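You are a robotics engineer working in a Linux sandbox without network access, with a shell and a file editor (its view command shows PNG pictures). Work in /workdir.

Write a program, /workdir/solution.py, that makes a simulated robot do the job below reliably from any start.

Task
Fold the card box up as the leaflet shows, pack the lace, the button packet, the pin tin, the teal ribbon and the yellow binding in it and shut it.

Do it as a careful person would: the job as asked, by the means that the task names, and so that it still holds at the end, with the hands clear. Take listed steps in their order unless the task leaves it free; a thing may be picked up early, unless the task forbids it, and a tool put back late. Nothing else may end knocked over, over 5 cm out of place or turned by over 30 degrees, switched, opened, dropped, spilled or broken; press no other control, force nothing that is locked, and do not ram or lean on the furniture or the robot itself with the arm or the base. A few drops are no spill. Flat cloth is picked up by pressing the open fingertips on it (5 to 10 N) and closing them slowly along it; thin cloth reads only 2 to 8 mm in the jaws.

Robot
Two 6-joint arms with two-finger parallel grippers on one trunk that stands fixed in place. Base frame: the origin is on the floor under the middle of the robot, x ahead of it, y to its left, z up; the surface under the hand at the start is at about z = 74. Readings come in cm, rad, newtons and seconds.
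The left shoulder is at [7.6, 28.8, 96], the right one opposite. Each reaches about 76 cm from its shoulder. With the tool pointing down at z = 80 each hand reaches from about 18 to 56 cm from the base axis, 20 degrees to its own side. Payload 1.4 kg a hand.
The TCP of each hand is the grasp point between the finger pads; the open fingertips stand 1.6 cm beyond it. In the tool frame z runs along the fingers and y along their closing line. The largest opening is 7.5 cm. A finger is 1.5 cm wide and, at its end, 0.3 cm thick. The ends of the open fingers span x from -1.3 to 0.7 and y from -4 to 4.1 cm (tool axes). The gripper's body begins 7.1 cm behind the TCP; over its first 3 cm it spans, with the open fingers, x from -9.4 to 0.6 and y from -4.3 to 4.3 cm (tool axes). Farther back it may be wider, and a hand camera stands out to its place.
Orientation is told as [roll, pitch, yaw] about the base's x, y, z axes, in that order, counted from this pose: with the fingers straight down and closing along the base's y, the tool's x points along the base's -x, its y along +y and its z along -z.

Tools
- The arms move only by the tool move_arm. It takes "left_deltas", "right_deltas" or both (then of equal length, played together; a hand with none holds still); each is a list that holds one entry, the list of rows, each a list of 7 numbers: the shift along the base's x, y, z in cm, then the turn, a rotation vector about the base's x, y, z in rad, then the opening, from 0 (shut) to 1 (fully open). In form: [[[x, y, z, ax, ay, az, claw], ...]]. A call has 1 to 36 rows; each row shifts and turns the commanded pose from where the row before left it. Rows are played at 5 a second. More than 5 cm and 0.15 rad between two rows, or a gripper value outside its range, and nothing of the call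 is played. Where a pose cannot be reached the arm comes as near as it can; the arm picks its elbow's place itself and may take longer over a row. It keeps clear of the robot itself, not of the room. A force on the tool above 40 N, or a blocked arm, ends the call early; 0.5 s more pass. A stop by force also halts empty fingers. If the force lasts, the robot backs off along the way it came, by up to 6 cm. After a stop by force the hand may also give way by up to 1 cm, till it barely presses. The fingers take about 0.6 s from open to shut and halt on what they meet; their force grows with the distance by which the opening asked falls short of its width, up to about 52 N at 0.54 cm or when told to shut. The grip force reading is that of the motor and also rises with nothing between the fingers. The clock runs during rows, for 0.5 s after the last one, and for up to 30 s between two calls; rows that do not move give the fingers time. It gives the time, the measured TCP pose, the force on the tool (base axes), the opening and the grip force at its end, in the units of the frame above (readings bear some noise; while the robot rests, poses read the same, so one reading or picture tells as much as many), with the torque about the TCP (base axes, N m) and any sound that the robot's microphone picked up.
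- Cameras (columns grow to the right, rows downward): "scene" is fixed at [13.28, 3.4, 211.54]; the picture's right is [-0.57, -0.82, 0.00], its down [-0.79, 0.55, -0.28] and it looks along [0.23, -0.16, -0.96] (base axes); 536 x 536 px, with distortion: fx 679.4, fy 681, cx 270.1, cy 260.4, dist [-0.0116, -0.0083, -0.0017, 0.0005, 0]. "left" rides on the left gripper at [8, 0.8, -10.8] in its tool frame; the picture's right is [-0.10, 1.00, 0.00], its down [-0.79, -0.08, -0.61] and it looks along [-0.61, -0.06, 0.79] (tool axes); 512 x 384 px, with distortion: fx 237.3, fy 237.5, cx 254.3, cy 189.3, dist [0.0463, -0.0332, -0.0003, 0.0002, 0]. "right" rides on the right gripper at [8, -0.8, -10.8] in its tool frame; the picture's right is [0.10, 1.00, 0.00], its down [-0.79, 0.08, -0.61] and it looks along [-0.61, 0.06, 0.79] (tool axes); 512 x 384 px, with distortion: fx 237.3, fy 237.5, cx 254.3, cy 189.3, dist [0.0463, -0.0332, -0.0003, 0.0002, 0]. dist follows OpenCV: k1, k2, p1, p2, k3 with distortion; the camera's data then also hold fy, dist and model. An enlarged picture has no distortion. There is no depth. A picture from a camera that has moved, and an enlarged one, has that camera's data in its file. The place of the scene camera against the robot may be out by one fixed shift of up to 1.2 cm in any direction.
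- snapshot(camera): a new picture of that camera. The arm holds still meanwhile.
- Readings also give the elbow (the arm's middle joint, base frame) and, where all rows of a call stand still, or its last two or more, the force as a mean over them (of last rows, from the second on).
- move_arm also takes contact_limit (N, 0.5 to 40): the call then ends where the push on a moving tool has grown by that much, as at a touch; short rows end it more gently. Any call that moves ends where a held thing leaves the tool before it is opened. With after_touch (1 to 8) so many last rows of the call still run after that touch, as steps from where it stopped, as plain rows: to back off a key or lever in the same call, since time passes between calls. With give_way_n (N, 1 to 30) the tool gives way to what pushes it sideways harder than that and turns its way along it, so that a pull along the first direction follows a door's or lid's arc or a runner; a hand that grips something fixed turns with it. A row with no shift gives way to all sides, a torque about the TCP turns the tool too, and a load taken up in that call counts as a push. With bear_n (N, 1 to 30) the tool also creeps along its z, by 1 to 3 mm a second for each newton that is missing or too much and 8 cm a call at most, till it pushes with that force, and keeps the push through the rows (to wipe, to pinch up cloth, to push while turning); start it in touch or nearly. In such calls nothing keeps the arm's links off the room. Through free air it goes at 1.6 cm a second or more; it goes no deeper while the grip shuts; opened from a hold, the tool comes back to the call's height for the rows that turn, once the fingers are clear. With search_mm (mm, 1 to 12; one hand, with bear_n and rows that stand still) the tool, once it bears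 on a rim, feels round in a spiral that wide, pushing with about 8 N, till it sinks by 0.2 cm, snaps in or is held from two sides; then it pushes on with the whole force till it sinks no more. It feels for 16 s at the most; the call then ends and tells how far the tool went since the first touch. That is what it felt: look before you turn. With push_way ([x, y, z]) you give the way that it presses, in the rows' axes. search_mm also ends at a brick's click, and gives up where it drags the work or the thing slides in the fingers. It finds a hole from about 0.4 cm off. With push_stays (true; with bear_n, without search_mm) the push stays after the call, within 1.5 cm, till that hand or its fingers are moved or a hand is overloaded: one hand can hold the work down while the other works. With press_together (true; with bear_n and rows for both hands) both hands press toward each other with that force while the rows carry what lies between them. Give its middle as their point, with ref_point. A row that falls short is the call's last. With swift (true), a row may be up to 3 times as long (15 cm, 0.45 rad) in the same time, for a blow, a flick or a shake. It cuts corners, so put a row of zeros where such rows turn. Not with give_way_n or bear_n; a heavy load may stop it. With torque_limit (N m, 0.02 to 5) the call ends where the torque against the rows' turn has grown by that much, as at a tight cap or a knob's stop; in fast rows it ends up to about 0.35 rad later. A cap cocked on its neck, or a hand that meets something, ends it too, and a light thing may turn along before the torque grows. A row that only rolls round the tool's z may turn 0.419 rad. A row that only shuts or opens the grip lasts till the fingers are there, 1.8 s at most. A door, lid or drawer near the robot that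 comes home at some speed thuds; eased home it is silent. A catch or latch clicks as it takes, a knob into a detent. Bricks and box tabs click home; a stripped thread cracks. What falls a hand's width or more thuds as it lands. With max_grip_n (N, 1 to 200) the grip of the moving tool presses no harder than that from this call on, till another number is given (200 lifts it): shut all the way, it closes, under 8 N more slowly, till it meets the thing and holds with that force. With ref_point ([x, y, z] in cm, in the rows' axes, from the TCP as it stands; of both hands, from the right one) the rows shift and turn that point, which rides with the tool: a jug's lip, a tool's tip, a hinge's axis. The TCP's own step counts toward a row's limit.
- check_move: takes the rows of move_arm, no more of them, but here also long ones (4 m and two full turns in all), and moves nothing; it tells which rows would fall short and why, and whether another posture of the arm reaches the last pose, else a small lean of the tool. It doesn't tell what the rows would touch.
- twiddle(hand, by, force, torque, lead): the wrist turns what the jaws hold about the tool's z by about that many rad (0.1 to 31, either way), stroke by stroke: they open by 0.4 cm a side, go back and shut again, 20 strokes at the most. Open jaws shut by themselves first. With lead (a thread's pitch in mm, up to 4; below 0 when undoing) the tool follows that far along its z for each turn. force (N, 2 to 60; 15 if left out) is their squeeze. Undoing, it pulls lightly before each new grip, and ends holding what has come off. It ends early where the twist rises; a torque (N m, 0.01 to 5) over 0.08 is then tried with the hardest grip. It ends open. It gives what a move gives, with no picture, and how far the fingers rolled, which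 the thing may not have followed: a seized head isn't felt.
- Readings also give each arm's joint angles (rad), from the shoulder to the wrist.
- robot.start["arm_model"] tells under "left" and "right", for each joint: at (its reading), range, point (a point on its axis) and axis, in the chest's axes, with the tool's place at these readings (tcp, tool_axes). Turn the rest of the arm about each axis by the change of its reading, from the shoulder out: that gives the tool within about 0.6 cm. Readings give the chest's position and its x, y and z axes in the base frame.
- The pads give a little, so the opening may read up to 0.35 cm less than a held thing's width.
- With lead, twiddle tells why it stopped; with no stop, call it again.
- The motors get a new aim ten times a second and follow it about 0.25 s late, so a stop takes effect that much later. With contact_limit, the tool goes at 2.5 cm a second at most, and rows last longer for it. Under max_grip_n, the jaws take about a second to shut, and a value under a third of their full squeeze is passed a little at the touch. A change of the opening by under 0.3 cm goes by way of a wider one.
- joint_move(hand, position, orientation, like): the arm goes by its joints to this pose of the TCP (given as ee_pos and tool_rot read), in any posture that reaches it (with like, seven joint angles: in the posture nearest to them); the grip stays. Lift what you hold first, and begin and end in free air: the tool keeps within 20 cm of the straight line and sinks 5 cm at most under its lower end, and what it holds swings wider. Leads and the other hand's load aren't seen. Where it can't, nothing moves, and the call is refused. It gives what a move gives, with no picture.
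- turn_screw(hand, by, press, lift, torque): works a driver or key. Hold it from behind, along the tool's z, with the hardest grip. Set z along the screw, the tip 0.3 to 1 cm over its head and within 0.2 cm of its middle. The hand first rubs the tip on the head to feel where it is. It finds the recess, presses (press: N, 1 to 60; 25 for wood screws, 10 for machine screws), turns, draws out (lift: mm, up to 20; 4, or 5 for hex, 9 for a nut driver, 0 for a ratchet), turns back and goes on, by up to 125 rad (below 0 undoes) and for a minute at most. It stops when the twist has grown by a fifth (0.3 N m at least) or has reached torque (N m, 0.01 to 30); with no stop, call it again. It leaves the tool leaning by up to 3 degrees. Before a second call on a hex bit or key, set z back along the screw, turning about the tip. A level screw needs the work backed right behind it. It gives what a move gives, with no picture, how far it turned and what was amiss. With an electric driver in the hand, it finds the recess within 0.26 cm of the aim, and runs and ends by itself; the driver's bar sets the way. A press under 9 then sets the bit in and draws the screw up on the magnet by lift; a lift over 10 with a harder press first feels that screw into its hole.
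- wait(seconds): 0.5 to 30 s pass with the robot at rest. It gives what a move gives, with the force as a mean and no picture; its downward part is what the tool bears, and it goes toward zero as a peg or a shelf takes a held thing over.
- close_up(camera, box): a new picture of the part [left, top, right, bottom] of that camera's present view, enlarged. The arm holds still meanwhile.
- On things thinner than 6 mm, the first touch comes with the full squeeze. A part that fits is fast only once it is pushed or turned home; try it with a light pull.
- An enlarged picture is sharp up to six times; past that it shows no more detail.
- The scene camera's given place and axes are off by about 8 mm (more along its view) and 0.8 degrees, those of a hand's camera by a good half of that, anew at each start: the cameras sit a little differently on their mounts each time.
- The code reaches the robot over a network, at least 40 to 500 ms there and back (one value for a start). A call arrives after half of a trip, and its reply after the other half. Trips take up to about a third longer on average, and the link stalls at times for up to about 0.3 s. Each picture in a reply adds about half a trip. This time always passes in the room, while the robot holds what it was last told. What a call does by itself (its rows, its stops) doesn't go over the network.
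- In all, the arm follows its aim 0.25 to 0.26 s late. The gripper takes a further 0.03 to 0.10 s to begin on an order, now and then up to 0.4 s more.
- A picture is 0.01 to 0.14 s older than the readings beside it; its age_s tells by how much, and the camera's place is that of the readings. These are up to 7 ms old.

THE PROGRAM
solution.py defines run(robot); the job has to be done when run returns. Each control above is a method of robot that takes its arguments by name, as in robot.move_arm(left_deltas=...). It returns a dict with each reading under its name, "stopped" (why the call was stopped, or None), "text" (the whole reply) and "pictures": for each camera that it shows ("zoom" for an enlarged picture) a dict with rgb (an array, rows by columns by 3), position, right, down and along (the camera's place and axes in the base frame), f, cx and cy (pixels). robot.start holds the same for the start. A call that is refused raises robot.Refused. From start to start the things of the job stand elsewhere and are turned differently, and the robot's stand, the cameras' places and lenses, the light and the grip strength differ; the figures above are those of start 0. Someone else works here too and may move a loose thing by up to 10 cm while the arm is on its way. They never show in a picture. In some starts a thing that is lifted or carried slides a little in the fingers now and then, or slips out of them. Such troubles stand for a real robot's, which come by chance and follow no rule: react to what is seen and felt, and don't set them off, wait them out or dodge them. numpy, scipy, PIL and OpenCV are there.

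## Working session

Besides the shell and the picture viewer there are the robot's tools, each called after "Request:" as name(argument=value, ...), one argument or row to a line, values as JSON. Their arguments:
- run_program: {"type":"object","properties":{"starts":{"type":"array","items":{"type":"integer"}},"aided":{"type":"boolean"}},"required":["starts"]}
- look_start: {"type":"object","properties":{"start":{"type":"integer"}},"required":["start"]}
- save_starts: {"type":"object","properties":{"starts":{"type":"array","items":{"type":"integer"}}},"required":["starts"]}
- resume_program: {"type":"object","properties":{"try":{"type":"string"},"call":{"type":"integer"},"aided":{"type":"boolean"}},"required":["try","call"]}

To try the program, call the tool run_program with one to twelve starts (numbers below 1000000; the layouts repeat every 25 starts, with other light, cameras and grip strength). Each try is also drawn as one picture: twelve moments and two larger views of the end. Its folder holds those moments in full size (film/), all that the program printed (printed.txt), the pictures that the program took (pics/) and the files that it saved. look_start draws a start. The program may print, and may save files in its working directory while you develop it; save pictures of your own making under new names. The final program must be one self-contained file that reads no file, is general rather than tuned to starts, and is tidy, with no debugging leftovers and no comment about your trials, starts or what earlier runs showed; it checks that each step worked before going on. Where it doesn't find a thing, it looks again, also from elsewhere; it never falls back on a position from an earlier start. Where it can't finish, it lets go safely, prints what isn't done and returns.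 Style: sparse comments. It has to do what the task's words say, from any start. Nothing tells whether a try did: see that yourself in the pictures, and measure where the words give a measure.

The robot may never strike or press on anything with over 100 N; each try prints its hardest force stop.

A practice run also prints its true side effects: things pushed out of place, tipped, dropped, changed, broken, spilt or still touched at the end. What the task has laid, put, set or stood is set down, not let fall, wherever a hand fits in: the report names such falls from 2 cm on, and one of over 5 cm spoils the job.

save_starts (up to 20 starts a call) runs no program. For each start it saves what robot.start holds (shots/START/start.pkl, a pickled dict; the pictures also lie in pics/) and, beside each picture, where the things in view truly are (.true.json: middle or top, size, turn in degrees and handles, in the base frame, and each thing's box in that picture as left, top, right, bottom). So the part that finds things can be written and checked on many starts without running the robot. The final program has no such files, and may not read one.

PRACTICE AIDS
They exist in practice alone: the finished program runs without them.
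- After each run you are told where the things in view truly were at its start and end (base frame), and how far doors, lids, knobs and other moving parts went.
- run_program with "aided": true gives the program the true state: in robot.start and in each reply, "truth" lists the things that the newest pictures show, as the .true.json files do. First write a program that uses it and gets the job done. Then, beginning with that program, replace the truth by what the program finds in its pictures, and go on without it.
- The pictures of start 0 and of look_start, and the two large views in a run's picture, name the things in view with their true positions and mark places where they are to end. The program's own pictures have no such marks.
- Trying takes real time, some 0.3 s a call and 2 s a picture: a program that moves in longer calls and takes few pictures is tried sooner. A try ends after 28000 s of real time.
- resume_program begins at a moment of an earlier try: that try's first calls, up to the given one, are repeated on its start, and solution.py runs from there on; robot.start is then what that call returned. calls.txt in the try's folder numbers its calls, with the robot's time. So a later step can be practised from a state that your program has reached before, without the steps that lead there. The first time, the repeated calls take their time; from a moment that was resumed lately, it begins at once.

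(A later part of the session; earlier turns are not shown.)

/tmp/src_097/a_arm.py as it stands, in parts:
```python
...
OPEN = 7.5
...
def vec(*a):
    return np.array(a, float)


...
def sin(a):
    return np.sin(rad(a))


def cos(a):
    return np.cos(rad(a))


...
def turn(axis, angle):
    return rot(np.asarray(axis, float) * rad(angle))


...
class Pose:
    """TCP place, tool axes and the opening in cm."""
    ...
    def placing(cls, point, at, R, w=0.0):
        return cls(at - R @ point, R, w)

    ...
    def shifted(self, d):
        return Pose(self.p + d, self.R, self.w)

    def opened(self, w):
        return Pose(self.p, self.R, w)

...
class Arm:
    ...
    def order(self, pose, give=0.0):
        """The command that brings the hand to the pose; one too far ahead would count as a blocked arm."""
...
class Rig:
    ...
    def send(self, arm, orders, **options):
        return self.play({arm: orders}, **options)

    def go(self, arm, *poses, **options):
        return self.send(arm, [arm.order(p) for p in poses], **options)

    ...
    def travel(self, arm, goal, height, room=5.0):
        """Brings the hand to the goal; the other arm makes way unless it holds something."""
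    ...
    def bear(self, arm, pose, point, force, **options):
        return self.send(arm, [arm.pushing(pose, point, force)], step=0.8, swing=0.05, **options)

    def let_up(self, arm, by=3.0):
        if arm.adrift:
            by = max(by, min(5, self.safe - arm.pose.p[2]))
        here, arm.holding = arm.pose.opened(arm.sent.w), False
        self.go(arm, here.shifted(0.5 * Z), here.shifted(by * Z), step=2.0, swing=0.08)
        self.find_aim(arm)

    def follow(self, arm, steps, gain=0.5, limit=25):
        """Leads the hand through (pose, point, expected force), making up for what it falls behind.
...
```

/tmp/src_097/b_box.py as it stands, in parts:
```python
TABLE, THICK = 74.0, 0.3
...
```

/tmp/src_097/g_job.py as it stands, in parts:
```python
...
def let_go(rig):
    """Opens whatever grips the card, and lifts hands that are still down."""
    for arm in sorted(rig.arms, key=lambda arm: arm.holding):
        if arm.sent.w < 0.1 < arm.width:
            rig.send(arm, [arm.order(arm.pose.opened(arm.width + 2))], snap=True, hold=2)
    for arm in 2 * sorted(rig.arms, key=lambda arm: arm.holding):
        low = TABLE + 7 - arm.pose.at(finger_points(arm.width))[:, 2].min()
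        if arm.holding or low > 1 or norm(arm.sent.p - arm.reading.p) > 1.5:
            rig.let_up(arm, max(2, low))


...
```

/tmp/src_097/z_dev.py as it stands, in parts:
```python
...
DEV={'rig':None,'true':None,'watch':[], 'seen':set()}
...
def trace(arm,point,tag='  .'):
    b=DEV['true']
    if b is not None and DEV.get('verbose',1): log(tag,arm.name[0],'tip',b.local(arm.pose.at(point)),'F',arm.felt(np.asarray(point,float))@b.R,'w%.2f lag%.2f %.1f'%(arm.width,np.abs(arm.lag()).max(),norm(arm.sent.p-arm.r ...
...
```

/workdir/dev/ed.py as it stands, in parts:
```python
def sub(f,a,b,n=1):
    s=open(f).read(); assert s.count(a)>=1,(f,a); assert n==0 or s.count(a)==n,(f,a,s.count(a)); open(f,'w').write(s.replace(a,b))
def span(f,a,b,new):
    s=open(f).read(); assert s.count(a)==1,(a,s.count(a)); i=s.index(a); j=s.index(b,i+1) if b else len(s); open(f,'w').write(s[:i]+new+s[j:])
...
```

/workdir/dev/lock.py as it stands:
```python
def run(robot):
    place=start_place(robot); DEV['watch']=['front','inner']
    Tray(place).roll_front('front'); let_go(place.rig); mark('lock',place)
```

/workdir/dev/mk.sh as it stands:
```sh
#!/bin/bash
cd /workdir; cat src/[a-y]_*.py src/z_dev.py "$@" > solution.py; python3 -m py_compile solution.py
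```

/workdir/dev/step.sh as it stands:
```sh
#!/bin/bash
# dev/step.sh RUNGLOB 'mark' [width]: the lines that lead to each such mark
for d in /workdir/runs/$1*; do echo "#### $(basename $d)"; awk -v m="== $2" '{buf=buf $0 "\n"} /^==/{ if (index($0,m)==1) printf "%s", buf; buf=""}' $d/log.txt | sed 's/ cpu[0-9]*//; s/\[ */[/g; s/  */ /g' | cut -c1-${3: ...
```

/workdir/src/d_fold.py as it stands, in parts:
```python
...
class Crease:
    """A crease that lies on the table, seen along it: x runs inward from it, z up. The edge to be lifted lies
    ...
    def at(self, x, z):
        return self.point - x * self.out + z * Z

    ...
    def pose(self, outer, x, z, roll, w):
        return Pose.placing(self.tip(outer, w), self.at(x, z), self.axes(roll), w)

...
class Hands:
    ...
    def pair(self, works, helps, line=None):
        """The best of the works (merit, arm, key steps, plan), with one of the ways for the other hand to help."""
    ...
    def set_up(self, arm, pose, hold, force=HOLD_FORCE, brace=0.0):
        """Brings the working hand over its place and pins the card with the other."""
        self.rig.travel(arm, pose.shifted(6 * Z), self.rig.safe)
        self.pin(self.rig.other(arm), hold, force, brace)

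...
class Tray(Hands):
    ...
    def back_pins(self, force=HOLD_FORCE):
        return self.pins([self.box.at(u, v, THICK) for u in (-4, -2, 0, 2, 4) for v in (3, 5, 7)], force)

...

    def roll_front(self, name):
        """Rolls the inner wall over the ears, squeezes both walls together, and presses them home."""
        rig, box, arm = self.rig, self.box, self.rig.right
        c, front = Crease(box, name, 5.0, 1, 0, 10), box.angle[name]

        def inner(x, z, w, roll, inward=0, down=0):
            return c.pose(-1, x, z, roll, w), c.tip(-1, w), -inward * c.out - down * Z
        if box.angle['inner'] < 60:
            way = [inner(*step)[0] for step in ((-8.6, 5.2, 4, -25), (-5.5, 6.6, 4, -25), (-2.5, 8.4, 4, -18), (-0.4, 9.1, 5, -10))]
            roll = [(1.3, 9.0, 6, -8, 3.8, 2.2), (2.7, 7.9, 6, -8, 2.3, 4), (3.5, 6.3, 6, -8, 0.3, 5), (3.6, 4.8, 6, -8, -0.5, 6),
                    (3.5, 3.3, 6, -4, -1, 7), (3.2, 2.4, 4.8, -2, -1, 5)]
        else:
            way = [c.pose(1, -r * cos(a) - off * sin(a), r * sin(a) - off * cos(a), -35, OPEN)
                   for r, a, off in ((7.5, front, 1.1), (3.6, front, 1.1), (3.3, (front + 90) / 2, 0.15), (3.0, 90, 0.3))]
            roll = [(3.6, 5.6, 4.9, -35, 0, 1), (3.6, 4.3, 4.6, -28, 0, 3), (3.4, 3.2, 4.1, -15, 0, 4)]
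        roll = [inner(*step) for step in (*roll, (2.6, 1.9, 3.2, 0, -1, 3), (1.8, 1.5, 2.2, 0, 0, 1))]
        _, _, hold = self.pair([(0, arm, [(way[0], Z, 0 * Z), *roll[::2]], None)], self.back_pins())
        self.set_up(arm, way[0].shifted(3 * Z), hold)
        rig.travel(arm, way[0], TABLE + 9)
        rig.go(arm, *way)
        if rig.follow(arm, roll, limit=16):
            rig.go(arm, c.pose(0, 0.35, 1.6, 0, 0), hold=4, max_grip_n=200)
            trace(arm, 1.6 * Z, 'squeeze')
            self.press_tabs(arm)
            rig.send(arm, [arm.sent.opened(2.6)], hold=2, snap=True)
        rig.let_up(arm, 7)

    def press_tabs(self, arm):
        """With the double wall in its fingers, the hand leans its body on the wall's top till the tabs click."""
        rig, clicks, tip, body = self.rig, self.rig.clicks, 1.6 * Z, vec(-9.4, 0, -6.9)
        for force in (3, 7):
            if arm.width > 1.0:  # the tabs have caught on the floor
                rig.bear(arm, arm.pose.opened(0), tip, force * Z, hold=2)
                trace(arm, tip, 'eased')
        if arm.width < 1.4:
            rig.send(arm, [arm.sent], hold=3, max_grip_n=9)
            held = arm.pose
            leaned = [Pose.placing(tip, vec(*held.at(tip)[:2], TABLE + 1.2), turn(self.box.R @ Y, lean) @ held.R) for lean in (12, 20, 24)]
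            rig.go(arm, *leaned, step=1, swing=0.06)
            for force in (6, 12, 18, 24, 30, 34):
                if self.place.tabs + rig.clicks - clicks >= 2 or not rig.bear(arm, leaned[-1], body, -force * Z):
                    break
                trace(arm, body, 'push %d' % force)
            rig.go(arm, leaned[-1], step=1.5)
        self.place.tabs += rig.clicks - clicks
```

```bash
cd /workdir && cat src/e_lid.py; for s in 11 9 16; do echo "--- $s"; bash dev/step.sh 097_start$s 'roll_front' 170 | head -75; done
```

```text
class Flap:
    """A wing or the flap of the standing lid, taken between the fingers."""

    def __init__(self, box, name, back=0.0):
        _, hinge, out, _ = PANELS[name]
        R, t = box.changed({'back': -back}).frames()['lid']
        self.out, self.normal, self.up = R @ (*out, 0), R @ Z, R @ Y
        self.point = R @ (hinge[0], 28.25 if name == 'flap' else 25.2, 0) + t

    def axes(self, a):
        return self.out * cos(a) + self.normal * sin(a), self.normal * cos(a) - self.out * sin(a)

    def wing(self, a, tilt, w, r=2.9, lift=0.0):
        """From above, the camera on the side of the crease."""
        radial, _ = self.axes(a)
        z, x = -self.up * cos(tilt) - radial * sin(tilt), self.up * sin(tilt) - radial * cos(tilt)
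        return Pose.placing(1.6 * Z, self.point + r * radial + lift * self.up, np.c_[x, np.cross(z, x), z], w)

    def flap(self, a, tilt, w, side, along=0.0, r=1.3):
        radial, _ = self.axes(a)
        axis = np.cross(self.up, self.normal)
        z, x = -radial * cos(tilt) - axis * sin(tilt), side * (radial * sin(tilt) - axis * cos(tilt))
        return Pose.placing(1.6 * Z, self.point + r * radial + along * axis, np.c_[x, np.cross(z, x), z], w)


class Lid(Hands):
    """Raises the back wall with the lid, folds the lid's wings and flap, and shuts the box."""

    def tray_pins(self, states=()):
        return self.pins([self.box.at(u, v, THICK) for u in (-5, -2.5, 0, 3) for v in (-4, -2, 0)], 21, states=states)

    def raise_back(self, name):
        rig, box = self.rig, self.box
        if box.angle[name] < 14:
            self.loosen(name, [(u, 10.9) for u in (-1.5, 0, 1.5)], SIDES, 52, (-5.5, -4.5, -3.5))

        def behind(c, a):
            r, w = np.interp(a, [0, 15, 40, 70, 97, 120], [22.8, 22.3, 20.5, 19.5, 19, 17.5]), np.interp(a, [40, 90], [OPEN, 4])
            return c.pose(1, -r * cos(a), max(0.5, r * sin(a)), np.interp(a, [40, 95, 120], [-50, -35, -30]), w), c.tip(1, w), c.force(a, 0, 25 * (a > 10))
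        creases = [Crease(box, name, along, camera, 0, 24.05) for along in (-3, 0, 3) for camera in (-1, 1)]
        arm, c, hold = self.pair([(0, rig.left, [behind(c, a) for a in (0, 40, 70, 90, 106)], c) for c in creases],
                                 self.tray_pins([box.changed({'back': 90 - box.angle['back'], 'lid': 22 - box.angle['lid']})]))
        start = behind(c, 0)[0]
        self.set_up(arm, start.shifted(3.5 * c.out), hold, 21)
        rig.go(arm, start.shifted(3.5 * c.out), start)
        rig.send(arm, [arm.pushing(*behind(c, a)) for a in (10, 20, 30, 40, 55, 70, 85, 97, 106)], step=1.5, swing=0.08)
        trace(arm, c.tip(1, arm.width), 'raised')
        last = behind(c, 42)[0]
        rig.go(arm, *[behind(c, a)[0] for a in (95, 80, 65, 50)], last, last.shifted(-6 * last.R[:, 2]), step=2.5, swing=0.1)

    def twist(self, start, way, back, away):
        """Holds the tray with the right hand; the left one grips at the start, turns along the way, and lets go at the end of the way back.
        True if the card was still in the fingers at the end of the way."""
        rig = self.rig
        arm, _, hold = self.pair([(0, rig.left, [(pose, Z, 0 * Z) for pose in (start, *way[1::2])], None)], self.tray_pins())
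        self.pin(rig.right, hold, 21)
        rig.travel(arm, start.shifted(away[0]), rig.safe + 1)
        rig.go(arm, start)
        rig.settle(arm, start, 1)
        rig.send(arm, [arm.sent.opened(0)], hold=2, max_grip_n=200)
        trace(arm, 1.6 * Z, 'grip')
        held = arm.width > 0.08
        if held:
            held = rig.go(arm, *way, step=1.0, swing=0.11) and arm.width > 0.08
            trace(arm, 1.6 * Z, 'twisted')
            rig.go(arm, *back, step=1.2, swing=0.12)
        end = arm.sent
        rig.send(arm, [end.opened(3.5)], snap=True, hold=2)
        rig.send(arm, [end.opened(3.5).shifted(away[1])])
        return held

    def fold_wing(self, name):
        box, arm = self.box, self.rig.left
        flap, rise, far = Flap(box, name), 50 - box.angle['back'] - box.angle['lid'], name == 'far wing'
        rest = box.angle[name]

        def ease(a, tilt):
            return min(4, *(arm.slack(flap.wing(a, tilt, 5, lift=lift)) for lift in (0, 4))) - abs(a - rest) / 10 - abs(tilt - 10) / 30
        first, tilt = max(itertools.product(np.clip(rest + vec(0, 10, 20, 30, 40), 10, 90), (0, 10, 20, 30)), key=lambda k: ease(*k))

        def grip(a, w=0):
            raised = Flap(box, name, -np.interp(a, [first, 100, 150], [0, rise, rise - 8]))
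            return raised.wing(a, np.interp(a, [max(40, first), 150], [tilt, 42 if far else 32]), w)
        way = [grip(a) for a in (45, 75, 105, 130, 145, 155, 163, 163 if far else 175) if a > first]
        self.twist(grip(first, 6), way, [grip(a) for a in (140, 110, 85)], (4 * flap.up, 6 * Flap(box, name, -rise).up))

    def fold_flap(self, name):
        """The cameras see the folded flap poorly, so its angle is given where the grip tells it."""
        box = self.box
        lean, first = box.angle['back'] + box.angle['lid'] - 35, max(0, box.angle[name])

        def grip(a, w=0, r=1.3):
            return Flap(box, name, np.interp(a, [first + 20, 100], [0, lean])).flap(a, -30, w, 1, 0, r)
        if self.twist(grip(first, 6), [grip(a) for a in (25, 50, 75, 100, 110) if a > first], [grip(85), grip(60)],
                      (grip(first, 0, 6).p - grip(first).p, grip(60, 0, 7).p - grip(60).p)):
            return {name: 55}

    def shut(self, name):
        """The left hand pushes the lid over while the right one stops the box; then the right one tucks the flap in."""
        rig, box, left, right = self.rig, self.box, self.rig.left, self.rig.right
        wide, start = 7.2, box.angle['back'] + box.angle['lid']
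        self.place.shuts += 1

        def push(c, a, s=None, off=0.15):
            s, b = s or np.interp(a, [60, 75, 90, 110, 135], [13.5, 10, 7.5, 6.6, 6.2]), min(a, 90)
            pose = c.pose(-1, -4.8 * cos(b) - s * cos(a) - off * sin(a), 4.8 * sin(b) + s * sin(a) - off * cos(a),
                          np.interp(a, [90, 110, 135, 160], [-55, -50, -48, -38]), wide)
            return pose, c.tip(-1, wide), np.interp(a, [40, 90], [0, 24]) / s * (Z * cos(a) - c.out * sin(a))

        def corner(f, ajar, flap):
            """One fingertip on the lid, the other on the flap and above the front wall."""
            d, top, r = ajar - flap, vec(16.3 - 12.3 * cos(ajar), 4.95 + 12.3 * sin(ajar)), min(2.9, 15.29 * sin(ajar) - 0.55)
            across = top - (16.3 - 15.29 * cos(ajar) - r * cos(d) + 0.15 * sin(d), 4.8 + 15.29 * sin(ajar) + r * sin(d) + 0.15 * cos(d))
            force = np.interp(flap, [55, 110], [0, 13]) / 2.9 * (f.out * sin(d) - Z * cos(d)) * (ajar > 10) - (1.5 if ajar > 10 else 2.5) * Z
            return f.pose(-1, *top, -bearing(across), norm(across)), f.tip(1, norm(across)), force

        def easiest(arm, crease, poses):
            options = [Crease(box, crease, 0, camera, lean, 1) for camera in (-1, 1) for lean in (-20, -10, 0, 10, 20)]
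            return max(options, key=lambda c: min(map(arm.slack, poses(c))) - abs(c.lean) / 10)
        c = easiest(left, 'back', lambda c: [push(c, a)[0] for a in (35, 60, 90, 135, 160)])
        f = easiest(right, 'front', lambda f: [f.pose(0, -0.3, 3.3, -45, 0), corner(f, 30, 45)[0], corner(f, 10, 112)[0]])
        log('shut', c.camera, c.lean, f.camera, f.lean)
        backstop, ajar = c.pose(1, -0.2, 3.3, -50, wide), 31 if start < 140 else np.clip(181 - start, 12, 31)
        if start < 140:
            stop, start = f.pose(0, -0.5, 3.3, -45, 0), start - max(0, box.angle['lid']) / 4
            rig.travel(right, stop.shifted(f.out), TABLE + 8)
            rig.go(right, stop)
            rig.settle(right, stop, 1)
            right.holding = True
            first = push(c, start, 13.5, 2.5)[0]
            rig.travel(left, first.shifted(6 * c.out), rig.safe)
            rig.go(left, first)
            rig.send(left, [left.pushing(*push(c, a)) for a in (start + 5, 60, 75, 90, 105, 115, 125, 135, 145, 152) if a > start], step=1.5, swing=0.08)
            trace(left, c.tip(-1, wide), 'pushed')
            if norm(left.pose.p - push(c, 152)[0].p) > 1.8:
                rig.go(left, *[push(c, a)[0] for a in (125, 105, 90, 75)], push(c, 70, 12, 4)[0], step=2.0)
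                raise Trouble('the lid meets something')
            rig.go(right, f.pose(0, -4, 4, -45, 0), f.pose(0, -5, 14, -35, 0), corner(f, ajar, 48)[0].shifted(3 * Z), step=2.5)
        else:
            rig.travel(left, backstop.shifted(1.5 * c.out), rig.safe)
            left.holding = True
            rig.travel(right, corner(f, ajar, 48)[0].shifted(3 * Z), rig.safe, 0)
        rig.go(right, corner(f, ajar, 48)[0], step=2.5)
        rig.go(left, backstop)
        rig.follow(right, [corner(f, ajar, 60), corner(f, ajar, 85)])
        rig.bear(left, backstop, c.tip(1, wide), -2.5 * c.out)
        steps = [step for step in ((29, 118), (24, 118), (19, 116), (15, 114), (11, 110), (8.5, 98), (6.5, 85)) if step[0] < ajar]
        rig.follow(right, [corner(f, *step) for step in ((ajar, 105), *steps)], limit=14)
        here = right.pose.opened(right.sent.w)
        rig.play({left: [left.order(backstop.shifted(0.3 * c.out))] * 2, right: [right.order(here), right.order(here.shifted(-4 * here.R[:, 2]))]}, step=1.0)
        trace(right, 1.6 * Z, 'off')
        self.press_lid(f)
        rig.go(left, left.pose.shifted(2 * c.out + 0.5 * Z).opened(wide))

    def press_lid(self, f):
        rig, arm = self.rig, self.rig.right
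        flush = f.pose(0, 4.5, 4.95, -5, 0)
        rig.go(arm, arm.pose.opened(0).shifted(3 * Z), flush.shifted(6 * Z), snap=True)
        rig.go(arm, flush, step=0.8)
        for _ in range(3):
            above = (arm.pose.p - flush.p)[2]
            trace(arm, f.tip(0, 0), 'flush')
            if 0.12 < above < 2:
                rig.send(arm, [arm.sent.shifted(-min(above, 0.6) * Z)], step=0.5)
        rig.let_up(arm, 4)
--- 11
#### 097_start11
pair right hold [0.4 5.4 1.9] [-0.01 -0.47 -0.88] room 3.6 merit 4.3
pin l tip [-0.58 5.8 -0.15] F [-0.11 -0.12 -21.63] w0.00 lag0.12 9.7 (38.7 -8.4 0) F44? I3 T1
 . r tip [-5.55 -6.55 8.59] F [0.31 2.55 1.38] w6.04 lag0.05 1.5 (38.7 -8.4 0) F91 I23 T13
 . r tip [-5.58 -5.61 8.03] F [0.36 2.63 -2.81] w6.05 lag0.03 1.0 (38.7 -8.4 0) F91 I39 T26
 . r tip [-5.57 -4.57 6.51] F [0.46 0.62 -4.23] w6.05 lag0.02 0.8 (38.7 -8.4 0) F91 I67 T54
 . r tip [-5.54 -4.41 4.78] F [0.54 -0.53 -4.06] w6.06 lag0.04 1.0 (38.7 -8.4 0) F90 I94 T81
 . r tip [-5.59 -4.55 3.32] F [0.68 -0.84 -4.95] w6.06 lag0.05 1.2 (38.7 -8.4 0) F91 I118 T98
 . r tip [-5.44 -4.43 2.69] F [0.87 -1.25 -3.8 ] w4.88 lag0.05 1.2 (38.7 -8.4 0) F91 I127 T98
 . r tip [-5.29 -4.86 2.47] F [0.91 -1.4 -3.88] w3.71 lag0.06 1.2 (38.7 -8.4 0) F91 I131 T98
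 . r tip [-5.28 -5.97 2.11] F [0.93 -0.1 -3.66] w2.26 lag0.04 0.9 (38.7 -8.4 0) F90 I153 T98
squeeze r tip [-5.36 -7.26 2.17] F [0.22 -0.33 -2.77] w1.54 lag0.03 0.5 (38.7 -8.4 0) F90 I166 T80
eased r tip [-5.44 -7.27 2.23] F [0.12 0.01 2.5 ] w1.43 lag0.01 0.5 (38.7 -8.4 0) F89 I168 T77
eased r tip [-5.5 -7.47 2.48] F [0.07 0.53 5.07] w0.95 lag0.02 1.0 (38.7 -8.4 0 tilt(1, 74.2)) F90 I178 T70
push 6 r tip [6.43 -7.61 6.24] F [1.48 0.62 -11.61] w0.97 lag0.06 2.5 (38.7 -8.4 0) F90 I178 T70
push 12 r tip [6.31 -7.71 5.74] F [1.1 0.86 -15.55] w1.07 lag0.08 3.4 (38.7 -8.4 0) F90 I178 T70
push 18 r tip [6.08 -7.78 5.41] F [1.06 0.92 -20.28] w1.02 lag0.10 4.4 (38.7 -8.4 0) F90 I178 T70
push 24 r tip [6.06 -7.77 5.27] F [0.79 0.92 -25.65] w1.02 lag0.13 5.7 (38.7 -8.4 0) F90 I178 T70
push 30 r tip [5.88 -7.83 4.84] F [0.31 0.84 -29.81] w1.02 lag0.15 6.6 (38.7 -8.4 0) F90 I178 T70
push 34 r tip [5.87 -7.83 4.81] F [0.11 0.79 -33.61] w1.01 lag0.16 7.5 (38.7 -8.4 0) F90 I178 T70
 look12 mis 0.00 off [-0.31 0.28] 0.5 nF+5 fF-6 I-5
== roll_front front | call 501 t940 (38.7 -8.4 0) nW86 fW86? nF86 fF84 nB88? fB89? F52 I115 nw1 fw1?
pair right hold [0.4 5.4 1.9] [-0.01 -0.47 -0.88] room 3.9 merit 4.6
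pin l tip [-0.77 5.49 -0.13] F [0.04 0.19 -21.08] w0.00 lag0.13 9.7 (38.7 -8.4 0) F52? I115 T53
 . r tip [-5.57 -4.63 5.09] F [0.24 -0.53 1.52] w6.10 lag0.01 0.4 (38.7 -8.4 0) F60 I111 T51
 . r tip [-5.59 -4.8 4.14] F [0.39 1.16 -1.53] w5.08 lag0.01 0.3 (38.7 -8.4 0) F60 I116 T45
 . r tip [-5.58 -4.71 3.06] F [0.35 0.48 -1.07] w4.87 lag0.01 0.3 (38.7 -8.4 0) F68 I122 T35
 . r tip [-5.58 -5.12 2.21] F [0.58 -0.43 -1.65] w4.86 lag0.03 0.5 (38.7 -8.4 0) F76 I124 T30
 . r tip [-5.55 -5.59 2.22] F [0.95 0.11 -2.52] w4.87 lag0.03 0.8 (38.7 -8.4 0) F76 I124 T30
squeeze r tip [-5.48 -6.88 2.2 ] F [0.55 -1.13 -2.67] w4.55 lag0.03 0.8 (38.7 -8.4 0) F77 I122 T6
eased r tip [-5.58 -6.71 2.25] F [0.22 -0.37 2.66] w4.54 lag0.01 0.4 (38.7 -8.4 0) F77 I122 T6
eased r tip [-5.67 -6.65 2.37] F [0.22 -0.16 6.16] w4.54 lag0.02 1.0 (38.7 -8.4 0) F77 I122 T6
 look13 mis 0.44 off [-18.26 3.93] -187.4 nW-7 nF+13 fF+16 nB+9 fB-46 F+68 I+56 B-6
 look14 mis 0.43 off [-3.31 -18.82] -77.8 fW+8 nF+9 fF-5 fB+98 F+21 I-21 B-6
 look15 mis 0.42 off [11.94 3.63] 16.1 nW-12 fW+10 nF+95 fF+40 nB-91 fB-23 F+96 I+62 B-6
== roll_front front | call 542 t1015 (30.5 -13.2 60 tilt(49, 89.5)) nW85 fW85 nF81 fF82 nB88 fB89 F33 I121 B6 nw1?
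--- 9
#### 097_start9
pair right hold [-0.24 7.3 1.95] [0.01 -0.47 -0.88] room 2.1 merit -0.2
pin l tip [-1.36 8.54 -0.17] F [1.18 -0.22 -17.07] w0.01 lag0.13 9.8 (38.6 -9.7 -4) F44? I3 T1
 . r tip [-4.93 -5.39 8.92] F [-0.16 2.64 -0.26] w6.00 lag0.04 1.1 (38.6 -9.6 -4 tilt(2, 74.4)) F91 I22 T12
 . r tip [-5.04 -4.9 8.02] F [-0.46 3.24 -4.08] w6.00 lag0.03 1.1 (38.6 -9.6 -4) F91 I36 T22
 . r tip [-5.09 -3.66 6.38] F [-0.5 0.84 -4.48] w6.03 lag0.02 0.8 (38.6 -9.6 -4) F91 I68 T54
 . r tip [-5.07 -3.4 4.79] F [-0.57 -0.35 -4.51] w6.04 lag0.04 1.3 (38.6 -9.6 -4) F91 I93 T80
 . r tip [-5.08 -3.63 3.47] F [-0.73 -0.32 -6.38] w6.04 lag0.04 1.6 (38.6 -9.6 -4) F91 I117 T98
 . r tip [-5.13 -3.49 2.72] F [-0.56 -0.84 -4.9 ] w4.84 lag0.04 1.4 (38.6 -9.6 -4) F91 I127 T98
 . r tip [-5.05 -3.82 2.39] F [-0.44 -1.35 -4.25] w3.43 lag0.03 1.4 (38.6 -9.6 -4) F91 I133 T98
 . r tip [-4.97 -4.73 2.2 ] F [-0.47 -0.34 -4.79] w2.53 lag0.02 1.0 (38.6 -9.6 -4) F90 I148 T98
squeeze r tip [-4.96 -6.17 2.23] F [0.04 -0.61 -3.04] w1.58 lag0.03 0.6 (38.6 -9.6 -4) F89 I164 T83
eased r tip [-5.01 -6.23 2.66] F [0.08 0.45 -0.11] w1.11 lag0.01 0.3 (38.6 -9.6 -4 tilt(2, 74.4)) F89 I174 T72
eased r tip [-5.05 -6.31 2.82] F [0.24 0.45 5.72] w0.94 lag0.02 1.0 (38.6 -9.6 -4 tilt(2, 74.4)) F90 I178 T70
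push 6 r tip [6.99 -6. 6.16] F [0.95 0.36 -11.56] w0.97 lag0.06 2.6 (38.6 -9.6 -4) F90 I178 T70
push 12 r tip [6.97 -6.05 5.93] F [0.43 0.3 -16.5 ] w1.00 lag0.08 3.8 (38.6 -9.6 -4) F90 I178 T70
push 18 r tip [6.81 -6.19 5.53] F [-0.05 0.42 -20.8 ] w1.01 lag0.10 4.8 (38.6 -9.6 -4) F90 I178 T70
push 24 r tip [6.69 -6.31 5.45] F [-0.32 0.56 -26.55] w1.00 lag0.12 6.0 (38.6 -9.6 -4) F90 I178 T70
push 30 r tip [6.51 -6.34 5.02] F [-0.9 0.21 -30.68] w1.00 lag0.14 7.0 (38.6 -9.6 -4) F90 I178 T70
push 34 r tip [6.48 -6.35 4.98] F [-1.21 0.09 -34.5 ] w1.00 lag0.16 7.8 (38.6 -9.6 -4) F90 I178 T70
 look18 mis 0.08 off [-0.35 1.5 ] 3.1 nF+10 fF+20
== roll_front front | call 547 t1051 (38.5 -9.6 -4) nW86 fW87? nF85 fF85 nB90? fB92? F52 I116
pair right hold [-0.24 7.3 1.95] [0.01 -0.47 -0.88] room 2.4 merit 0.7
pin l tip [-1.4 8.67 -0.17] F [1.26 -0.43 -17.37] w0.01 lag0.14 9.8 (38.5 -9.6 -4) F52? I116 T52
 . r tip [-5.14 -3.76 4.91] F [-0.23 -0.71 2.45] w5.16 lag0.02 0.6 (38.5 -9.6 -4) F59 I114 T44
 . r tip [-5.17 -3.68 4.15] F [-0.32 0.32 -0.53] w4.84 lag0.01 0.2 (38.5 -9.6 -4) F62 I121 T38
 . r tip [-5.19 -3.65 3.15] F [-0.4 0.11 -0.64] w4.85 lag0.01 0.4 (38.5 -9.6 -4) F67 I122 T33
 . r tip [-5.12 -4.24 2.13] F [-0.4 -0.45 -0.6 ] w4.89 lag0.02 0.5 (38.5 -9.6 -4) F72 I122 T28
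 . r tip [-5.12 -4.66 2.13] F [-0.19 0.12 -1.24] w4.89 lag0.00 0.2 (38.5 -9.6 -4) F72 I122 T28
squeeze r tip [-4.92 -5.99 2.07] F [0.06 -0.93 -1.96] w4.67 lag0.02 0.7 (38.5 -9.6 -4) F73 I122 T11
eased r tip [-4.96 -5.88 2.11] F [0.18 -0.14 2.76] w4.67 lag0.01 0.4 (38.5 -9.6 -4) F73 I122 T11
eased r tip [-5. -5.86 2.49] F [0.29 0.16 4.28] w4.67 lag0.02 0.8 (38.5 -9.5 -4 tilt(1, 74.3)) F72 I122 T10
 look19 mis 0.41 off [-3.18 -17.25] -72.2 nW+9 fW+6 nF+18 fF+22 nB-9 fB+84 F+27 I-16 B-6
 look20 mis 0.41 off [-2.5 4.85] -39.6 nW+5 fW+6 nF+22 fF+19 nB-14 F+45 I-106 B-6
NOTE ["right hand out of reach, approached as far as the arm can: row 11 (row 11: the arm would meet the robot's body; short by 0.6 cm and 0.07 rad)"]
adrift right [-0.72 0.17 -0. ] [1.17 0.14 -0.49 1.6 0.25 4.84]
 look21 mis 0.43 off [5.15 0.3 ] -27.9 nW-22 fW+6 nF+22 fF+24 nB+10 fB-85 F+77 I+67
== roll_front front | call 591 t1130 (25.5 -15.9 28 tilt(69, 91.2)) nW86 fW88 nF76 fF83 nB89 fB91 F25 I110 B6?
--- 16
#### 097_start16
pair right hold [-0.07 7.78 1.8 ] [0.34 -0.33 -0.88] room 7.6 merit 2.8
pin l tip [-2.39 6.54 -0.14] F [0.47 0.14 -15.29] w0.04 lag0.17 9.9 (40.5 -7.7 1) F44? I3 T1
 . r tip [-7.29 -7.13 9.23] F [0.21 3.52 -2.3 ] w6.00 lag0.04 1.3 (40.5 -7.7 1 tilt(3, 74.5)) F91 I21 T12
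 . r tip [-7.3 -6.67 8.07] F [0.25 4.19 -5.46] w6.00 lag0.04 1.3 (40.5 -7.7 1) F91 I36 T22
 . r tip [-7.35 -5.46 6.57] F [0.45 2.49 -7.21] w6.04 lag0.03 1.2 (40.5 -7.7 1) F91 I65 T52
 . r tip [-7.36 -5.14 4.95] F [0.55 1.59 -7.89] w6.05 lag0.03 1.5 (40.5 -7.7 1) F91 I91 T78
 . r tip [-7.37 -5.4 3.44] F [0.54 1.55 -9.26] w6.04 lag0.04 1.7 (40.5 -7.7 1) F91 I117 T98
 . r tip [-7.32 -5.08 2.83] F [0.63 0.88 -8.43] w4.81 lag0.03 1.6 (40.5 -7.7 1) F91 I123 T98
 . r tip [-7.34 -5.55 2.42] F [0.72 0.3 -7.74] w3.72 lag0.03 1.5 (40.5 -7.7 1) F90 I130 T98
 . r tip [-7.41 -6.4 2.2 ] F [1. 1.03 -8.16] w2.64 lag0.04 1.3 (40.5 -7.7 1) F90 I147 T98
squeeze r tip [-7.45 -8.01 2.44] F [0.65 0.18 -4.6 ] w1.55 lag0.02 0.7 (40.5 -7.7 1 tilt(1, 74.2)) F90 I166 T80
eased r tip [-7.49 -8.13 3.02] F [0.12 0.65 -1.02] w0.96 lag0.01 0.3 (40.5 -7.7 1 tilt(2, 74.5)) F90 I178 T70
push 6 r tip [4.42 -8.65 6.19] F [2.47 0.91 -11.42] w0.95 lag0.06 2.5 (40.5 -7.7 1) F90 I178 T70
push 12 r tip [4.45 -8.71 5.91] F [2.42 1.24 -16.09] w0.95 lag0.08 3.7 (40.5 -7.7 1) F90 I178 T70
push 18 r tip [4.27 -8.75 5.46] F [2.54 1.4 -20.25] w0.97 lag0.10 4.7 (40.5 -7.7 1) F90 I178 T70
push 24 r tip [4.08 -8.73 5.01] F [2.58 1.28 -24.33] w0.96 lag0.12 5.7 (40.5 -7.7 1) F90 I178 T70
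push 30 r tip [4.07 -8.73 4.83] F [2.76 1.44 -29.53] w0.96 lag0.14 7.0 (40.5 -7.7 1) F90 I178 T70
push 34 r tip [3.85 -8.74 4.36] F [2.65 1.27 -31.64] w0.97 lag0.15 7.5 (40.5 -7.7 1) F90 I178 T70
 look14 mis 0.00 off [-1.95 -0.8 ] -1.4 nF+8 fF-8 I-5
== roll_front front | call 549 t1048 (40.5 -7.7 1) nW89 fW86? nF87 fF84 nB90? fB90? F52 I116 nw1 fw1?
pair right hold [0.09 7.28 1.97] [0.01 -0.47 -0.88] room 3.2 merit 3.0
pin l tip [-2.31 6.78 -0.21] F [0.83 -0.36 -20.78] w0.04 lag0.12 9.6 (40.5 -7.7 1) F52? I116 T52
 . r tip [-7.35 -5.64 5.51] F [0.46 1.77 -1.43] w5.77 lag0.02 0.3 (40.5 -7.7 1) F63 I111 T50
 . r tip [-7.42 -5.53 4.62] F [1.06 3.31 -5.68] w4.94 lag0.03 0.8 (40.5 -7.7 1) F65 I119 T42
 . r tip [-7.33 -5.42 3.57] F [1.15 2.68 -7.41] w4.73 lag0.03 1.1 (40.5 -7.7 1) F71 I122 T31
 . r tip [-7.34 -5.91 2.52] F [1.25 0.6 -8.13] w4.81 lag0.04 1.4 (40.5 -7.7 1) F76 I125 T26
 . r tip [-7.32 -6.41 2.48] F [1.74 1.12 -9.67] w4.81 lag0.06 1.6 (40.5 -7.7 1) F76 I125 T27
squeeze r tip [-7.31 -7.66 2.56] F [1. -0.86 -4.96] w4.55 lag0.02 1.1 (40.5 -7.7 1) F78 I124 T6
eased r tip [-7.38 -7.52 2.91] F [0.11 -0.1 0.68] w4.55 lag0.00 0.2 (40.5 -7.7 1 tilt(1, 74.3)) F77 I123 T6
eased r tip [-7.4 -7.39 3.76] F [0.04 0.06 1.41] w4.55 lag0.01 0.4 (40.5 -7.6 1 tilt(4, 74.7)) F75 I122 T4
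 look15 mis 0.40 off [-21.53 5.6 ] -208.4 nF+10 fF+12 nB+17 fB+47 F+59 I+64 B-10
 look16 mis 0.42 off [-7.25 -18.05] -71.1 nW+5 fW+15 nF+9 fF-62 nB+8 fB+91 F+19 I-20 B-9
 look17 mis 0.37 off [-6.75 -18.8 ] -74.8 nW+10 fW+8 nF+7 fF-21 nB+84 fB+34 F+11 I-97 B-9
== roll_front front | call 589 t1123 (34.9 -15.1 77 tilt(53, 89.1)) nW88 fW86 nF86 fF79 nB89 fB89 F31 I120 B9 nw1?
```

```bash
cd /workdir; for s in 8 10 14 15 17 18 19; do echo "--- $s"; grep -h -E "^(squeeze|eased|push |NOTE.*click)" runs/097_start$s/log.txt | cut -c1-150 | head -14; done; sed -n 1,50p src/b_box.py
```

```text
--- 8
squeeze r tip [-6.49 -7.18  1.4 ] F [-0.2  -0.42  2.4 ] w0.86 lag0.03 0.4 (40.7 -8.9 -5) F90 I180 T70
push 6 r tip [ 5.02 -7.21  5.91] F [ 2.14  0.32 -9.16] w0.92 lag0.06 1.8 (40.7 -8.9 -5) F90 I180 T70
push 12 r tip [ 4.97 -7.21  5.6 ] F [  1.97   0.32 -13.72] w0.91 lag0.07 3.0 (40.7 -8.9 -5) F90 I180 T70
push 18 r tip [ 4.86 -7.17  5.39] F [  2.13   0.23 -18.89] w0.91 lag0.10 4.1 (40.7 -8.9 -5) F90 I180 T70
push 24 r tip [ 4.7  -7.21  5.08] F [  2.21   0.26 -23.72] w0.94 lag0.13 5.2 (40.7 -8.9 -5) F90 I180 T80
NOTE ['heard: click, click']
push 30 r tip [ 4.72 -7.14  5.01] F [  2.25   0.18 -29.35] w0.93 lag0.15 6.6 (40.7 -8.9 -5) F90 I180 T81
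--- 10
squeeze r tip [-6.93 -8.12  2.31] F [ 0.61 -0.03 -3.65] w1.56 lag0.02 0.7 (41.3 -7.7 0) F90 I166 T78
eased r tip [-6.95 -8.39  2.6 ] F [0.05 0.63 0.77] w0.85 lag0.02 0.5 (41.2 -7.7 0 tilt(1, 74.2)) F90 I180 T71
push 6 r tip [ 4.65 -8.66  6.21] F [  2.73   0.35 -11.07] w0.91 lag0.06 2.5 (41.2 -7.7 0) F90 I180 T74
NOTE ['heard: click, click']
push 12 r tip [ 4.65 -8.8   5.86] F [  2.45   0.78 -15.55] w0.94 lag0.08 3.6 (41.2 -7.7 0) F90 I180 T81
--- 14
squeeze r tip [-5.06 -8.25  2.29] F [ 0.15 -0.23 -3.43] w1.32 lag0.03 0.7 (39.6 -7.7 -2) F90 I169 T74
eased r tip [-5.18 -8.36  2.45] F [0.01 0.29 1.74] w1.07 lag0.01 0.4 (39.7 -7.7 -2) F90 I175 T70
eased r tip [-5.24 -8.57  2.44] F [0.   0.31 6.72] w0.86 lag0.03 1.3 (39.7 -7.7 -2) F90 I180 T71
push 6 r tip [ 6.62 -8.95  5.77] F [  1.41   0.5  -10.23] w0.93 lag0.08 2.6 (39.7 -7.7 -2) F90 I180 T76
NOTE ['heard: click, click']
push 12 r tip [ 6.63 -8.92  5.61] F [  1.11   0.42 -15.41] w0.94 lag0.09 3.8 (39.7 -7.7 -2) F90 I180 T81
--- 15
squeeze r tip [-6.5  -8.22  2.3 ] F [ 0.42 -0.18 -3.47] w1.19 lag0.03 0.6 (40.3 -7.3 -4) F90 I173 T70
eased r tip [-6.53 -8.39  2.37] F [-0.23  0.34  2.39] w0.85 lag0.01 0.6 (40.3 -7.3 -4) F90 I180 T72
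push 6 r tip [ 5.15 -9.07  6.04] F [  2.4    1.22 -10.71] w0.90 lag0.05 2.3 (40.3 -7.3 -4) F90 I180 T74
push 12 r tip [ 5.13 -9.18  5.73] F [  2.22   1.57 -15.28] w0.96 lag0.07 3.4 (40.3 -7.3 -4) F90 I180 T80
NOTE ['heard: click, click']
push 18 r tip [ 4.95 -9.11  5.17] F [  2.09   1.26 -18.83] w0.97 lag0.09 4.3 (40.3 -7.3 -4) F90 I180 T80
--- 17
squeeze r tip [-6.16 -7.98  2.28] F [ 0.38  0.03 -3.46] w0.86 lag0.02 0.6 (39.9 -7.9 2) F90 I180 T72
push 6 r tip [ 5.48 -8.02  6.22] F [  2.39   0.53 -11.27] w0.93 lag0.06 2.6 (39.9 -7.9 2) F90 I180 T74
NOTE ['heard: click, click']
push 12 r tip [ 5.45 -8.02  5.72] F [  1.83   0.45 -15.04] w0.96 lag0.08 3.6 (39.9 -7.9 2) F90 I180 T80
--- 18
squeeze r tip [-4.46 -7.27  1.98] F [ 0.07  0.   -1.65] w0.84 lag0.01 0.3 (37.8 -8.5 -1) F90 I180 T70
push 6 r tip [ 7.12 -7.17  5.93] F [  1.49   0.04 -10.13] w0.91 lag0.06 2.3 (37.8 -8.5 -1) F90 I180 T70
push 12 r tip [ 7.12 -7.21  5.61] F [  0.82  -0.08 -14.66] w0.91 lag0.07 3.3 (37.8 -8.5 -1) F90 I180 T71
push 18 r tip [ 7.03 -7.17  5.53] F [  0.62  -0.39 -20.33] w0.92 lag0.10 4.5 (37.8 -8.5 -1) F90 I180 T73
NOTE ['heard: click, click']
push 24 r tip [ 6.91 -7.35  5.28] F [  0.15  -0.16 -25.32] w0.93 lag0.12 5.6 (37.8 -8.5 -1) F90 I180 T81
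--- 19
squeeze r tip [-6.91 -8.27  2.09] F [ 0.45  0.67 -2.69] w0.88 lag0.02 0.5 (40.0 -8.1 -1) F90 I180 T73
push 6 r tip [ 4.69 -8.36  5.91] F [  2.68   0.55 -10.3 ] w0.91 lag0.05 2.1 (40.0 -8.1 -1) F90 I180 T73
push 12 r tip [ 4.54 -8.46  5.34] F [  2.56   0.82 -13.92] w0.93 lag0.07 2.9 (40.0 -8.1 -1) F90 I180 T78
NOTE ['heard: click, click']
push 18 r tip [ 4.54 -8.44  5.17] F [  2.68   0.94 -19.12] w0.93 lag0.10 4.2 (40.0 -8.1 -1) F90 I180 T80


TABLE, THICK = 74.0, 0.3


def mirrored(half):
    return half + [(-u, v) for u, v in half[::-1]]


def blank():
    """name: parent, a point on the crease, the way out from it, outline; (u, v) in cm from the base's middle."""
    panels = {
        'base': (None, (0, 0), (1, 0), mirrored([(9.15, -8.15), (9.15, 8.15)])),
        'front': ('base', (0, -8.15), (0, -1), mirrored([(9.2, -12.96), (9.2, -8.15)])),
        'top': ('front', (0, -12.96), (0, -1), mirrored([(8.8, -13.63), (8.8, -12.96)])),
        'inner': ('top', (0, -13.63), (0, -1), mirrored([(3.3, -18.15), (3.55, -18.45), (6.55, -18.45),
                                                         (6.8, -18.15), (8.6, -18.15), (8.8, -13.63)])),
        'back': ('base', (0, 8.15), (0, 1), mirrored([(9.15, 8.15), (9.15, 12.96)])),
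        'lid': ('back', (0, 12.96), (0, 1), mirrored([(8.7, 12.96), (8.7, 28.25)])),
        'flap': ('lid', (0, 28.25), (0, 1), mirrored([(8.1, 28.25), (7.05, 32.2)])),
    }
    for name, s in (('near', -1), ('far', 1)):
        def side(points):
            return [(s * u, v) for u, v in points[::s]]
        wall = name + ' wall'
        panels[wall] = ('base', (9.15 * s, 0), (s, 0), side([(9.15, -7.85), (13.95, -7.85), (13.95, 7.85), (9.15, 7.85)]))
        panels[name + ' front ear'] = (wall, (9.35 * s, -7.83), (0, -1), side(
            [(9.35, -13.75), (12.75, -13.75), (13.75, -11.75), (13.75, -7.83), (9.35, -7.83)]))
        panels[name + ' back ear'] = (wall, (9.35 * s, 7.83), (0, 1), side(
            [(9.35, 7.83), (13.75, 7.83), (13.75, 11.3), (12.75, 13.3), (9.35, 13.3)]))
        panels[name + ' wing'] = ('lid', (8.7 * s, 20.6), (s, 0), side(
            [(8.7, 13.6), (9.4, 13.7), (10.2, 14.2), (11.2, 15.3), (12.0, 16.6), (12.65, 18.0), (12.65, 26.0), (8.7, 27.5)]))
    return panels


PANELS = blank()
OUTLINES = [np.c_[panel[3], np.zeros(len(panel[3]))] for panel in PANELS.values()]
SLABS = [np.vstack([outline - Z * THICK / 2, outline + Z * THICK / 2]) for outline in OUTLINES]
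BOUNDS = np.array([(outline.min(0), outline.max(0)) for outline in OUTLINES])


def cut_edges(step=0.5):
    """Points along the blank's cut edges: panel number, place, outward normal, and whether open table lies beside it."""
    found, polygons = [], [outline[:, :2].astype('f4') for outline in OUTLINES]
    for k, outline in enumerate(OUTLINES):
        for a, b in zip(outline, np.roll(outline, -1, 0)):
            normal = np.sign(cv2.contourArea(polygons[k], True)) * unit(np.cross(b - a, Z))
            n = int(norm(b - a) / step) + 1
            for p in a + (np.arange(n)[:, None] + 0.5) / n * (b - a):
                clear = [all(cv2.pointPolygonTest(other, tuple(p[:2] + d * normal[:2]), False) < 0 for other in polygons) for d in (0.1, 0.3, 0.6, 1)]
```

```bash
cd /workdir; cat dev/ed.py; python3 - <<'E'
import sys; sys.path.insert(0,'dev')
from ed import *
span(D,"    def press_tabs(self, arm):","        self.place.tabs += rig.clicks - clicks",'''    def press_tabs(self, arm):
        """With the double wall in its fingers, the hand leans its body on the wall's top till the tabs click."""
        rig, tip, body = self.rig, 1.6 * Z, vec(-9.4, 0, -6.9)
        for force in (3, 7):
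            if arm.width > 1.0:  # the tabs have caught on the floor
                rig.bear(arm, arm.pose.opened(0), tip, force * Z, hold=2)
                trace(arm, tip, 'eased')
        rig.send(arm, [arm.sent], hold=3, max_grip_n=9)
        held = arm.pose
        leaned = [Pose.placing(tip, vec(*held.at(tip)[:2], TABLE + 1.0), turn(self.box.R @ Y, lean) @ held.R) for lean in (0, 12, 20, 24)]
        for attempt in range(3):
            rig.bear(arm, leaned[0], tip, -4 * Z, hold=1)
            trace(arm, tip, 'low')
            rig.send(arm, [arm.sent], hold=4, max_grip_n=200)
            trace(arm, tip, 'again')
            for force in (3, 7):
                if arm.width > 0.9:
                    rig.bear(arm, arm.pose.opened(0), tip, force * Z, hold=2)
                    trace(arm, tip, 'eased')
            rig.send(arm, [arm.sent], hold=3, max_grip_n=9)
            rig.go(arm, *leaned[1:], step=1, swing=0.06)
            for force in (6, 12, 18, 24, 30, 34):
                if rig.clicks >= 2 or not rig.bear(arm, leaned[-1], body, -force * Z):
                    break
                trace(arm, body, 'push %d' % force)
            rig.go(arm, leaned[-1], step=1.5)
            if rig.clicks >= 2:
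                break
''')
E
tail -5 src/d_fold.py; grep -n "tabs\|clicks" src/*.py | grep -v "def press"
```

```text
def sub(f,a,b,n=1):
    s=open(f).read(); assert s.count(a)>=1,(f,a); assert n==0 or s.count(a)==n,(f,a,s.count(a)); open(f,'w').write(s.replace(a,b))
def span(f,a,b,new):
    s=open(f).read(); assert s.count(a)==1,(a,s.count(a)); i=s.index(a); j=s.index(b,i+1) if b else len(s); open(f,'w').write(s[:i]+new+s[j:])
A,B,C,W,D,L,P,G,Z=['/workdir/src/'+n for n in 'a_arm.py b_box.py c_see.py c_work.py d_fold.py e_lid.py f_pack.py g_job.py z_dev.py'.split()]
                trace(arm, body, 'push %d' % force)
            rig.go(arm, leaned[-1], step=1.5)
            if rig.clicks >= 2:
                break
        self.place.tabs += rig.clicks - clicks
src/a_arm.py:260:        self.robot, self.reply, self.safe, self.clicks = robot, robot.start, 83.0, 0
src/a_arm.py:267:        self.clicks += sum(line.count('click') for line in reply['text'].splitlines() if line.startswith('heard'))
src/c_work.py:24:        self.tabs = self.retries = self.shuts = 0
src/c_work.py:34:            pose = Pose.placing(vec(8, 0, -10.8), target + distance * (cos(steep) * heading(side) + sin(steep) * Z), R, OPEN * (self.tabs >= 2))
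src/c_work.py:57:        known, loose, before = dict(LOCKED if self.tabs >= 2 else {}), [*(expected or {}), *loose], self.box
src/d_fold.py:419:            self.press_tabs(arm)
src/d_fold.py:424:        """With the double wall in its fingers, the hand leans its body on the wall's top till the tabs click."""
src/d_fold.py:427:            if arm.width > 1.0:  # the tabs have caught on the floor
src/d_fold.py:445:                if rig.clicks >= 2 or not rig.bear(arm, leaned[-1], body, -force * Z):
src/d_fold.py:449:            if rig.clicks >= 2:
src/d_fold.py:451:        self.place.tabs += rig.clicks - clicks
src/f_pack.py:191:    if place.tabs >= 2:
src/g_job.py:62:    locked = place.tabs >= 2 and a['front'] > 75
src/z_dev.py:45:        'box':vars(place.box),'items':{k:(i.p,i.yaw) for k,i in place.items.items()},'edge':place.edge,'tabs':place.tabs,'mounts':e.mounts,'colour':e.colour,
src/z_dev.py:63:        place.edge,place.tabs,place.eyes.mounts,place.eyes.colour=S['edge'],S['tabs'],S['mounts'],S['colour']
```

```bash
cd /workdir; python3 - <<'E'
import sys; sys.path.insert(0,'dev')
from ed import *
span(D,"    def roll_front(self, name):",None,'''    def roll_front(self, name):
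        """Rolls the inner wall over the ears, squeezes both walls together, and presses them home."""
        rig, box, arm = self.rig, self.box, self.rig.right
        c, front = Crease(box, name, 5.0, 1, 0, 10), box.angle[name]

        def inner(x, z, w, roll, inward=0, down=0):
            return c.pose(-1, x, z, roll, w), c.tip(-1, w), -inward * c.out - down * Z

        def outer(a, w, roll, r=3.9, off=0.15, push=5):
            return c.pose(1, -r * cos(a) - off * sin(a), r * sin(a) - off * cos(a), roll, w), c.tip(1, w), push * (Z * cos(a) - c.out * sin(a))
        if box.angle['inner'] < 60:
            way = [inner(*step)[0] for step in ((-8.6, 5.2, 4, -25), (-5.5, 6.6, 4, -25), (-2.5, 8.4, 4, -18), (-0.4, 9.1, 5, -10))]
            roll = [inner(*step) for step in ((1.3, 9.0, 6, -8, 3.8, 2.2), (2.7, 7.9, 6, -8, 2.3, 4), (3.5, 6.3, 6, -8, 0.3, 5),
                                              (3.6, 4.8, 6, -8, -0.5, 6), (3.5, 3.3, 6, -4, -1, 7), (3.2, 2.4, 4.8, -2, -1, 5))]
        else:
            way = [outer(front, OPEN, -35, r, 1.1)[0] for r in (7.5, 3.9)]
            roll = [outer(*step) for step in ((front + 8, OPEN, -35), (front / 2 + 48, 6, -38), (90, 4.8, -40), (92, 4.2, -40), (92, 3.8, -22), (92, 3.5, 0))]
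            roll += [inner(3.2, 3.0, 3.5, 10, 3, 3), inner(2.9, 2.3, 3.2, 8, 1, 3)]
        roll += [inner(2.6, 1.9, 3.2, 0, -1, 3), inner(1.8, 1.5, 2.2, 0, 0, 1)]
        _, _, hold = self.pair([(0, arm, [(way[0], Z, 0 * Z), *roll[::2]], None)], self.back_pins())
        self.set_up(arm, way[0].shifted(3 * Z), hold)
        rig.travel(arm, way[0], TABLE + 9)
        rig.go(arm, *way)
        if rig.follow(arm, roll, limit=18) and arm.width < 3.8:
            rig.go(arm, c.pose(0, 0.35, 1.6, 0, 0), hold=4, max_grip_n=200)
            trace(arm, 1.6 * Z, 'squeeze')
            if arm.width < 2.2:
                self.press_tabs(arm)
        rig.send(arm, [arm.sent.opened(min(OPEN, arm.width + 1.7))], hold=2, snap=True)
        rig.let_up(arm, 7)

    def free_tabs(self, arm, width):
        """Lifts a little in a hard grip, where the double wall's width shows that the tabs have caught on the floor."""
        for force in (3, 7):
            if arm.width > width:
                self.rig.bear(arm, arm.pose.opened(0), 1.6 * Z, force * Z, hold=2)
                trace(arm, 1.6 * Z, 'eased')
        self.rig.send(arm, [arm.sent], hold=3, max_grip_n=9)

    def press_tabs(self, arm):
        """With the double wall in its fingers, the hand leans its body on the wall's top till the tabs click."""
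        rig, tip, body = self.rig, 1.6 * Z, vec(-9.4, 0, -6.9)
        wanted = rig.clicks + 2 - self.place.tabs
        self.free_tabs(arm, 1.0)
        held = arm.pose
        leaned = [Pose.placing(tip, vec(*held.at(tip)[:2], TABLE + z), turn(self.box.R @ Y, lean) @ held.R) for z, lean in ((0.7, 0), (1.2, 12), (1.2, 20), (1.2, 24))]
        for _ in range(3):
            if rig.clicks < wanted:
                rig.bear(arm, leaned[0], tip, -8 * Z, hold=1)
                trace(arm, tip, 'low')
                rig.go(arm, arm.pose.opened(0), hold=4, max_grip_n=200)
                trace(arm, tip, 'again')
                self.free_tabs(arm, 0.9)
                rig.go(arm, *leaned[1:], step=1, swing=0.06)
                for force in (6, 12, 18, 24, 30, 34):
                    if rig.clicks >= wanted or not rig.bear(arm, leaned[-1], body, -force * Z):
                        break
                    trace(arm, body, 'push %d' % force)
                rig.go(arm, leaned[-1], step=1.5)
        self.place.tabs = 2 + rig.clicks - wanted
''')
sub(G,"        if arm.sent.w < 0.1 < arm.width:\n            rig.send(arm, [arm.order(arm.pose.opened(arm.width + 2))], snap=True, hold=2)",
"        if arm.width > arm.sent.w + 0.15:\n            rig.send(arm, [arm.order(arm.pose.opened(min(OPEN, arm.width + 2)))], snap=True, hold=2)")
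E
cat > dev/cfg.py <<'E'
DEV.update(truth=False,tries=3,run='097_start11',base=465)
E
bash dev/mk.sh dev/cfg.py dev/lock.py
```

```text
(no output)
```

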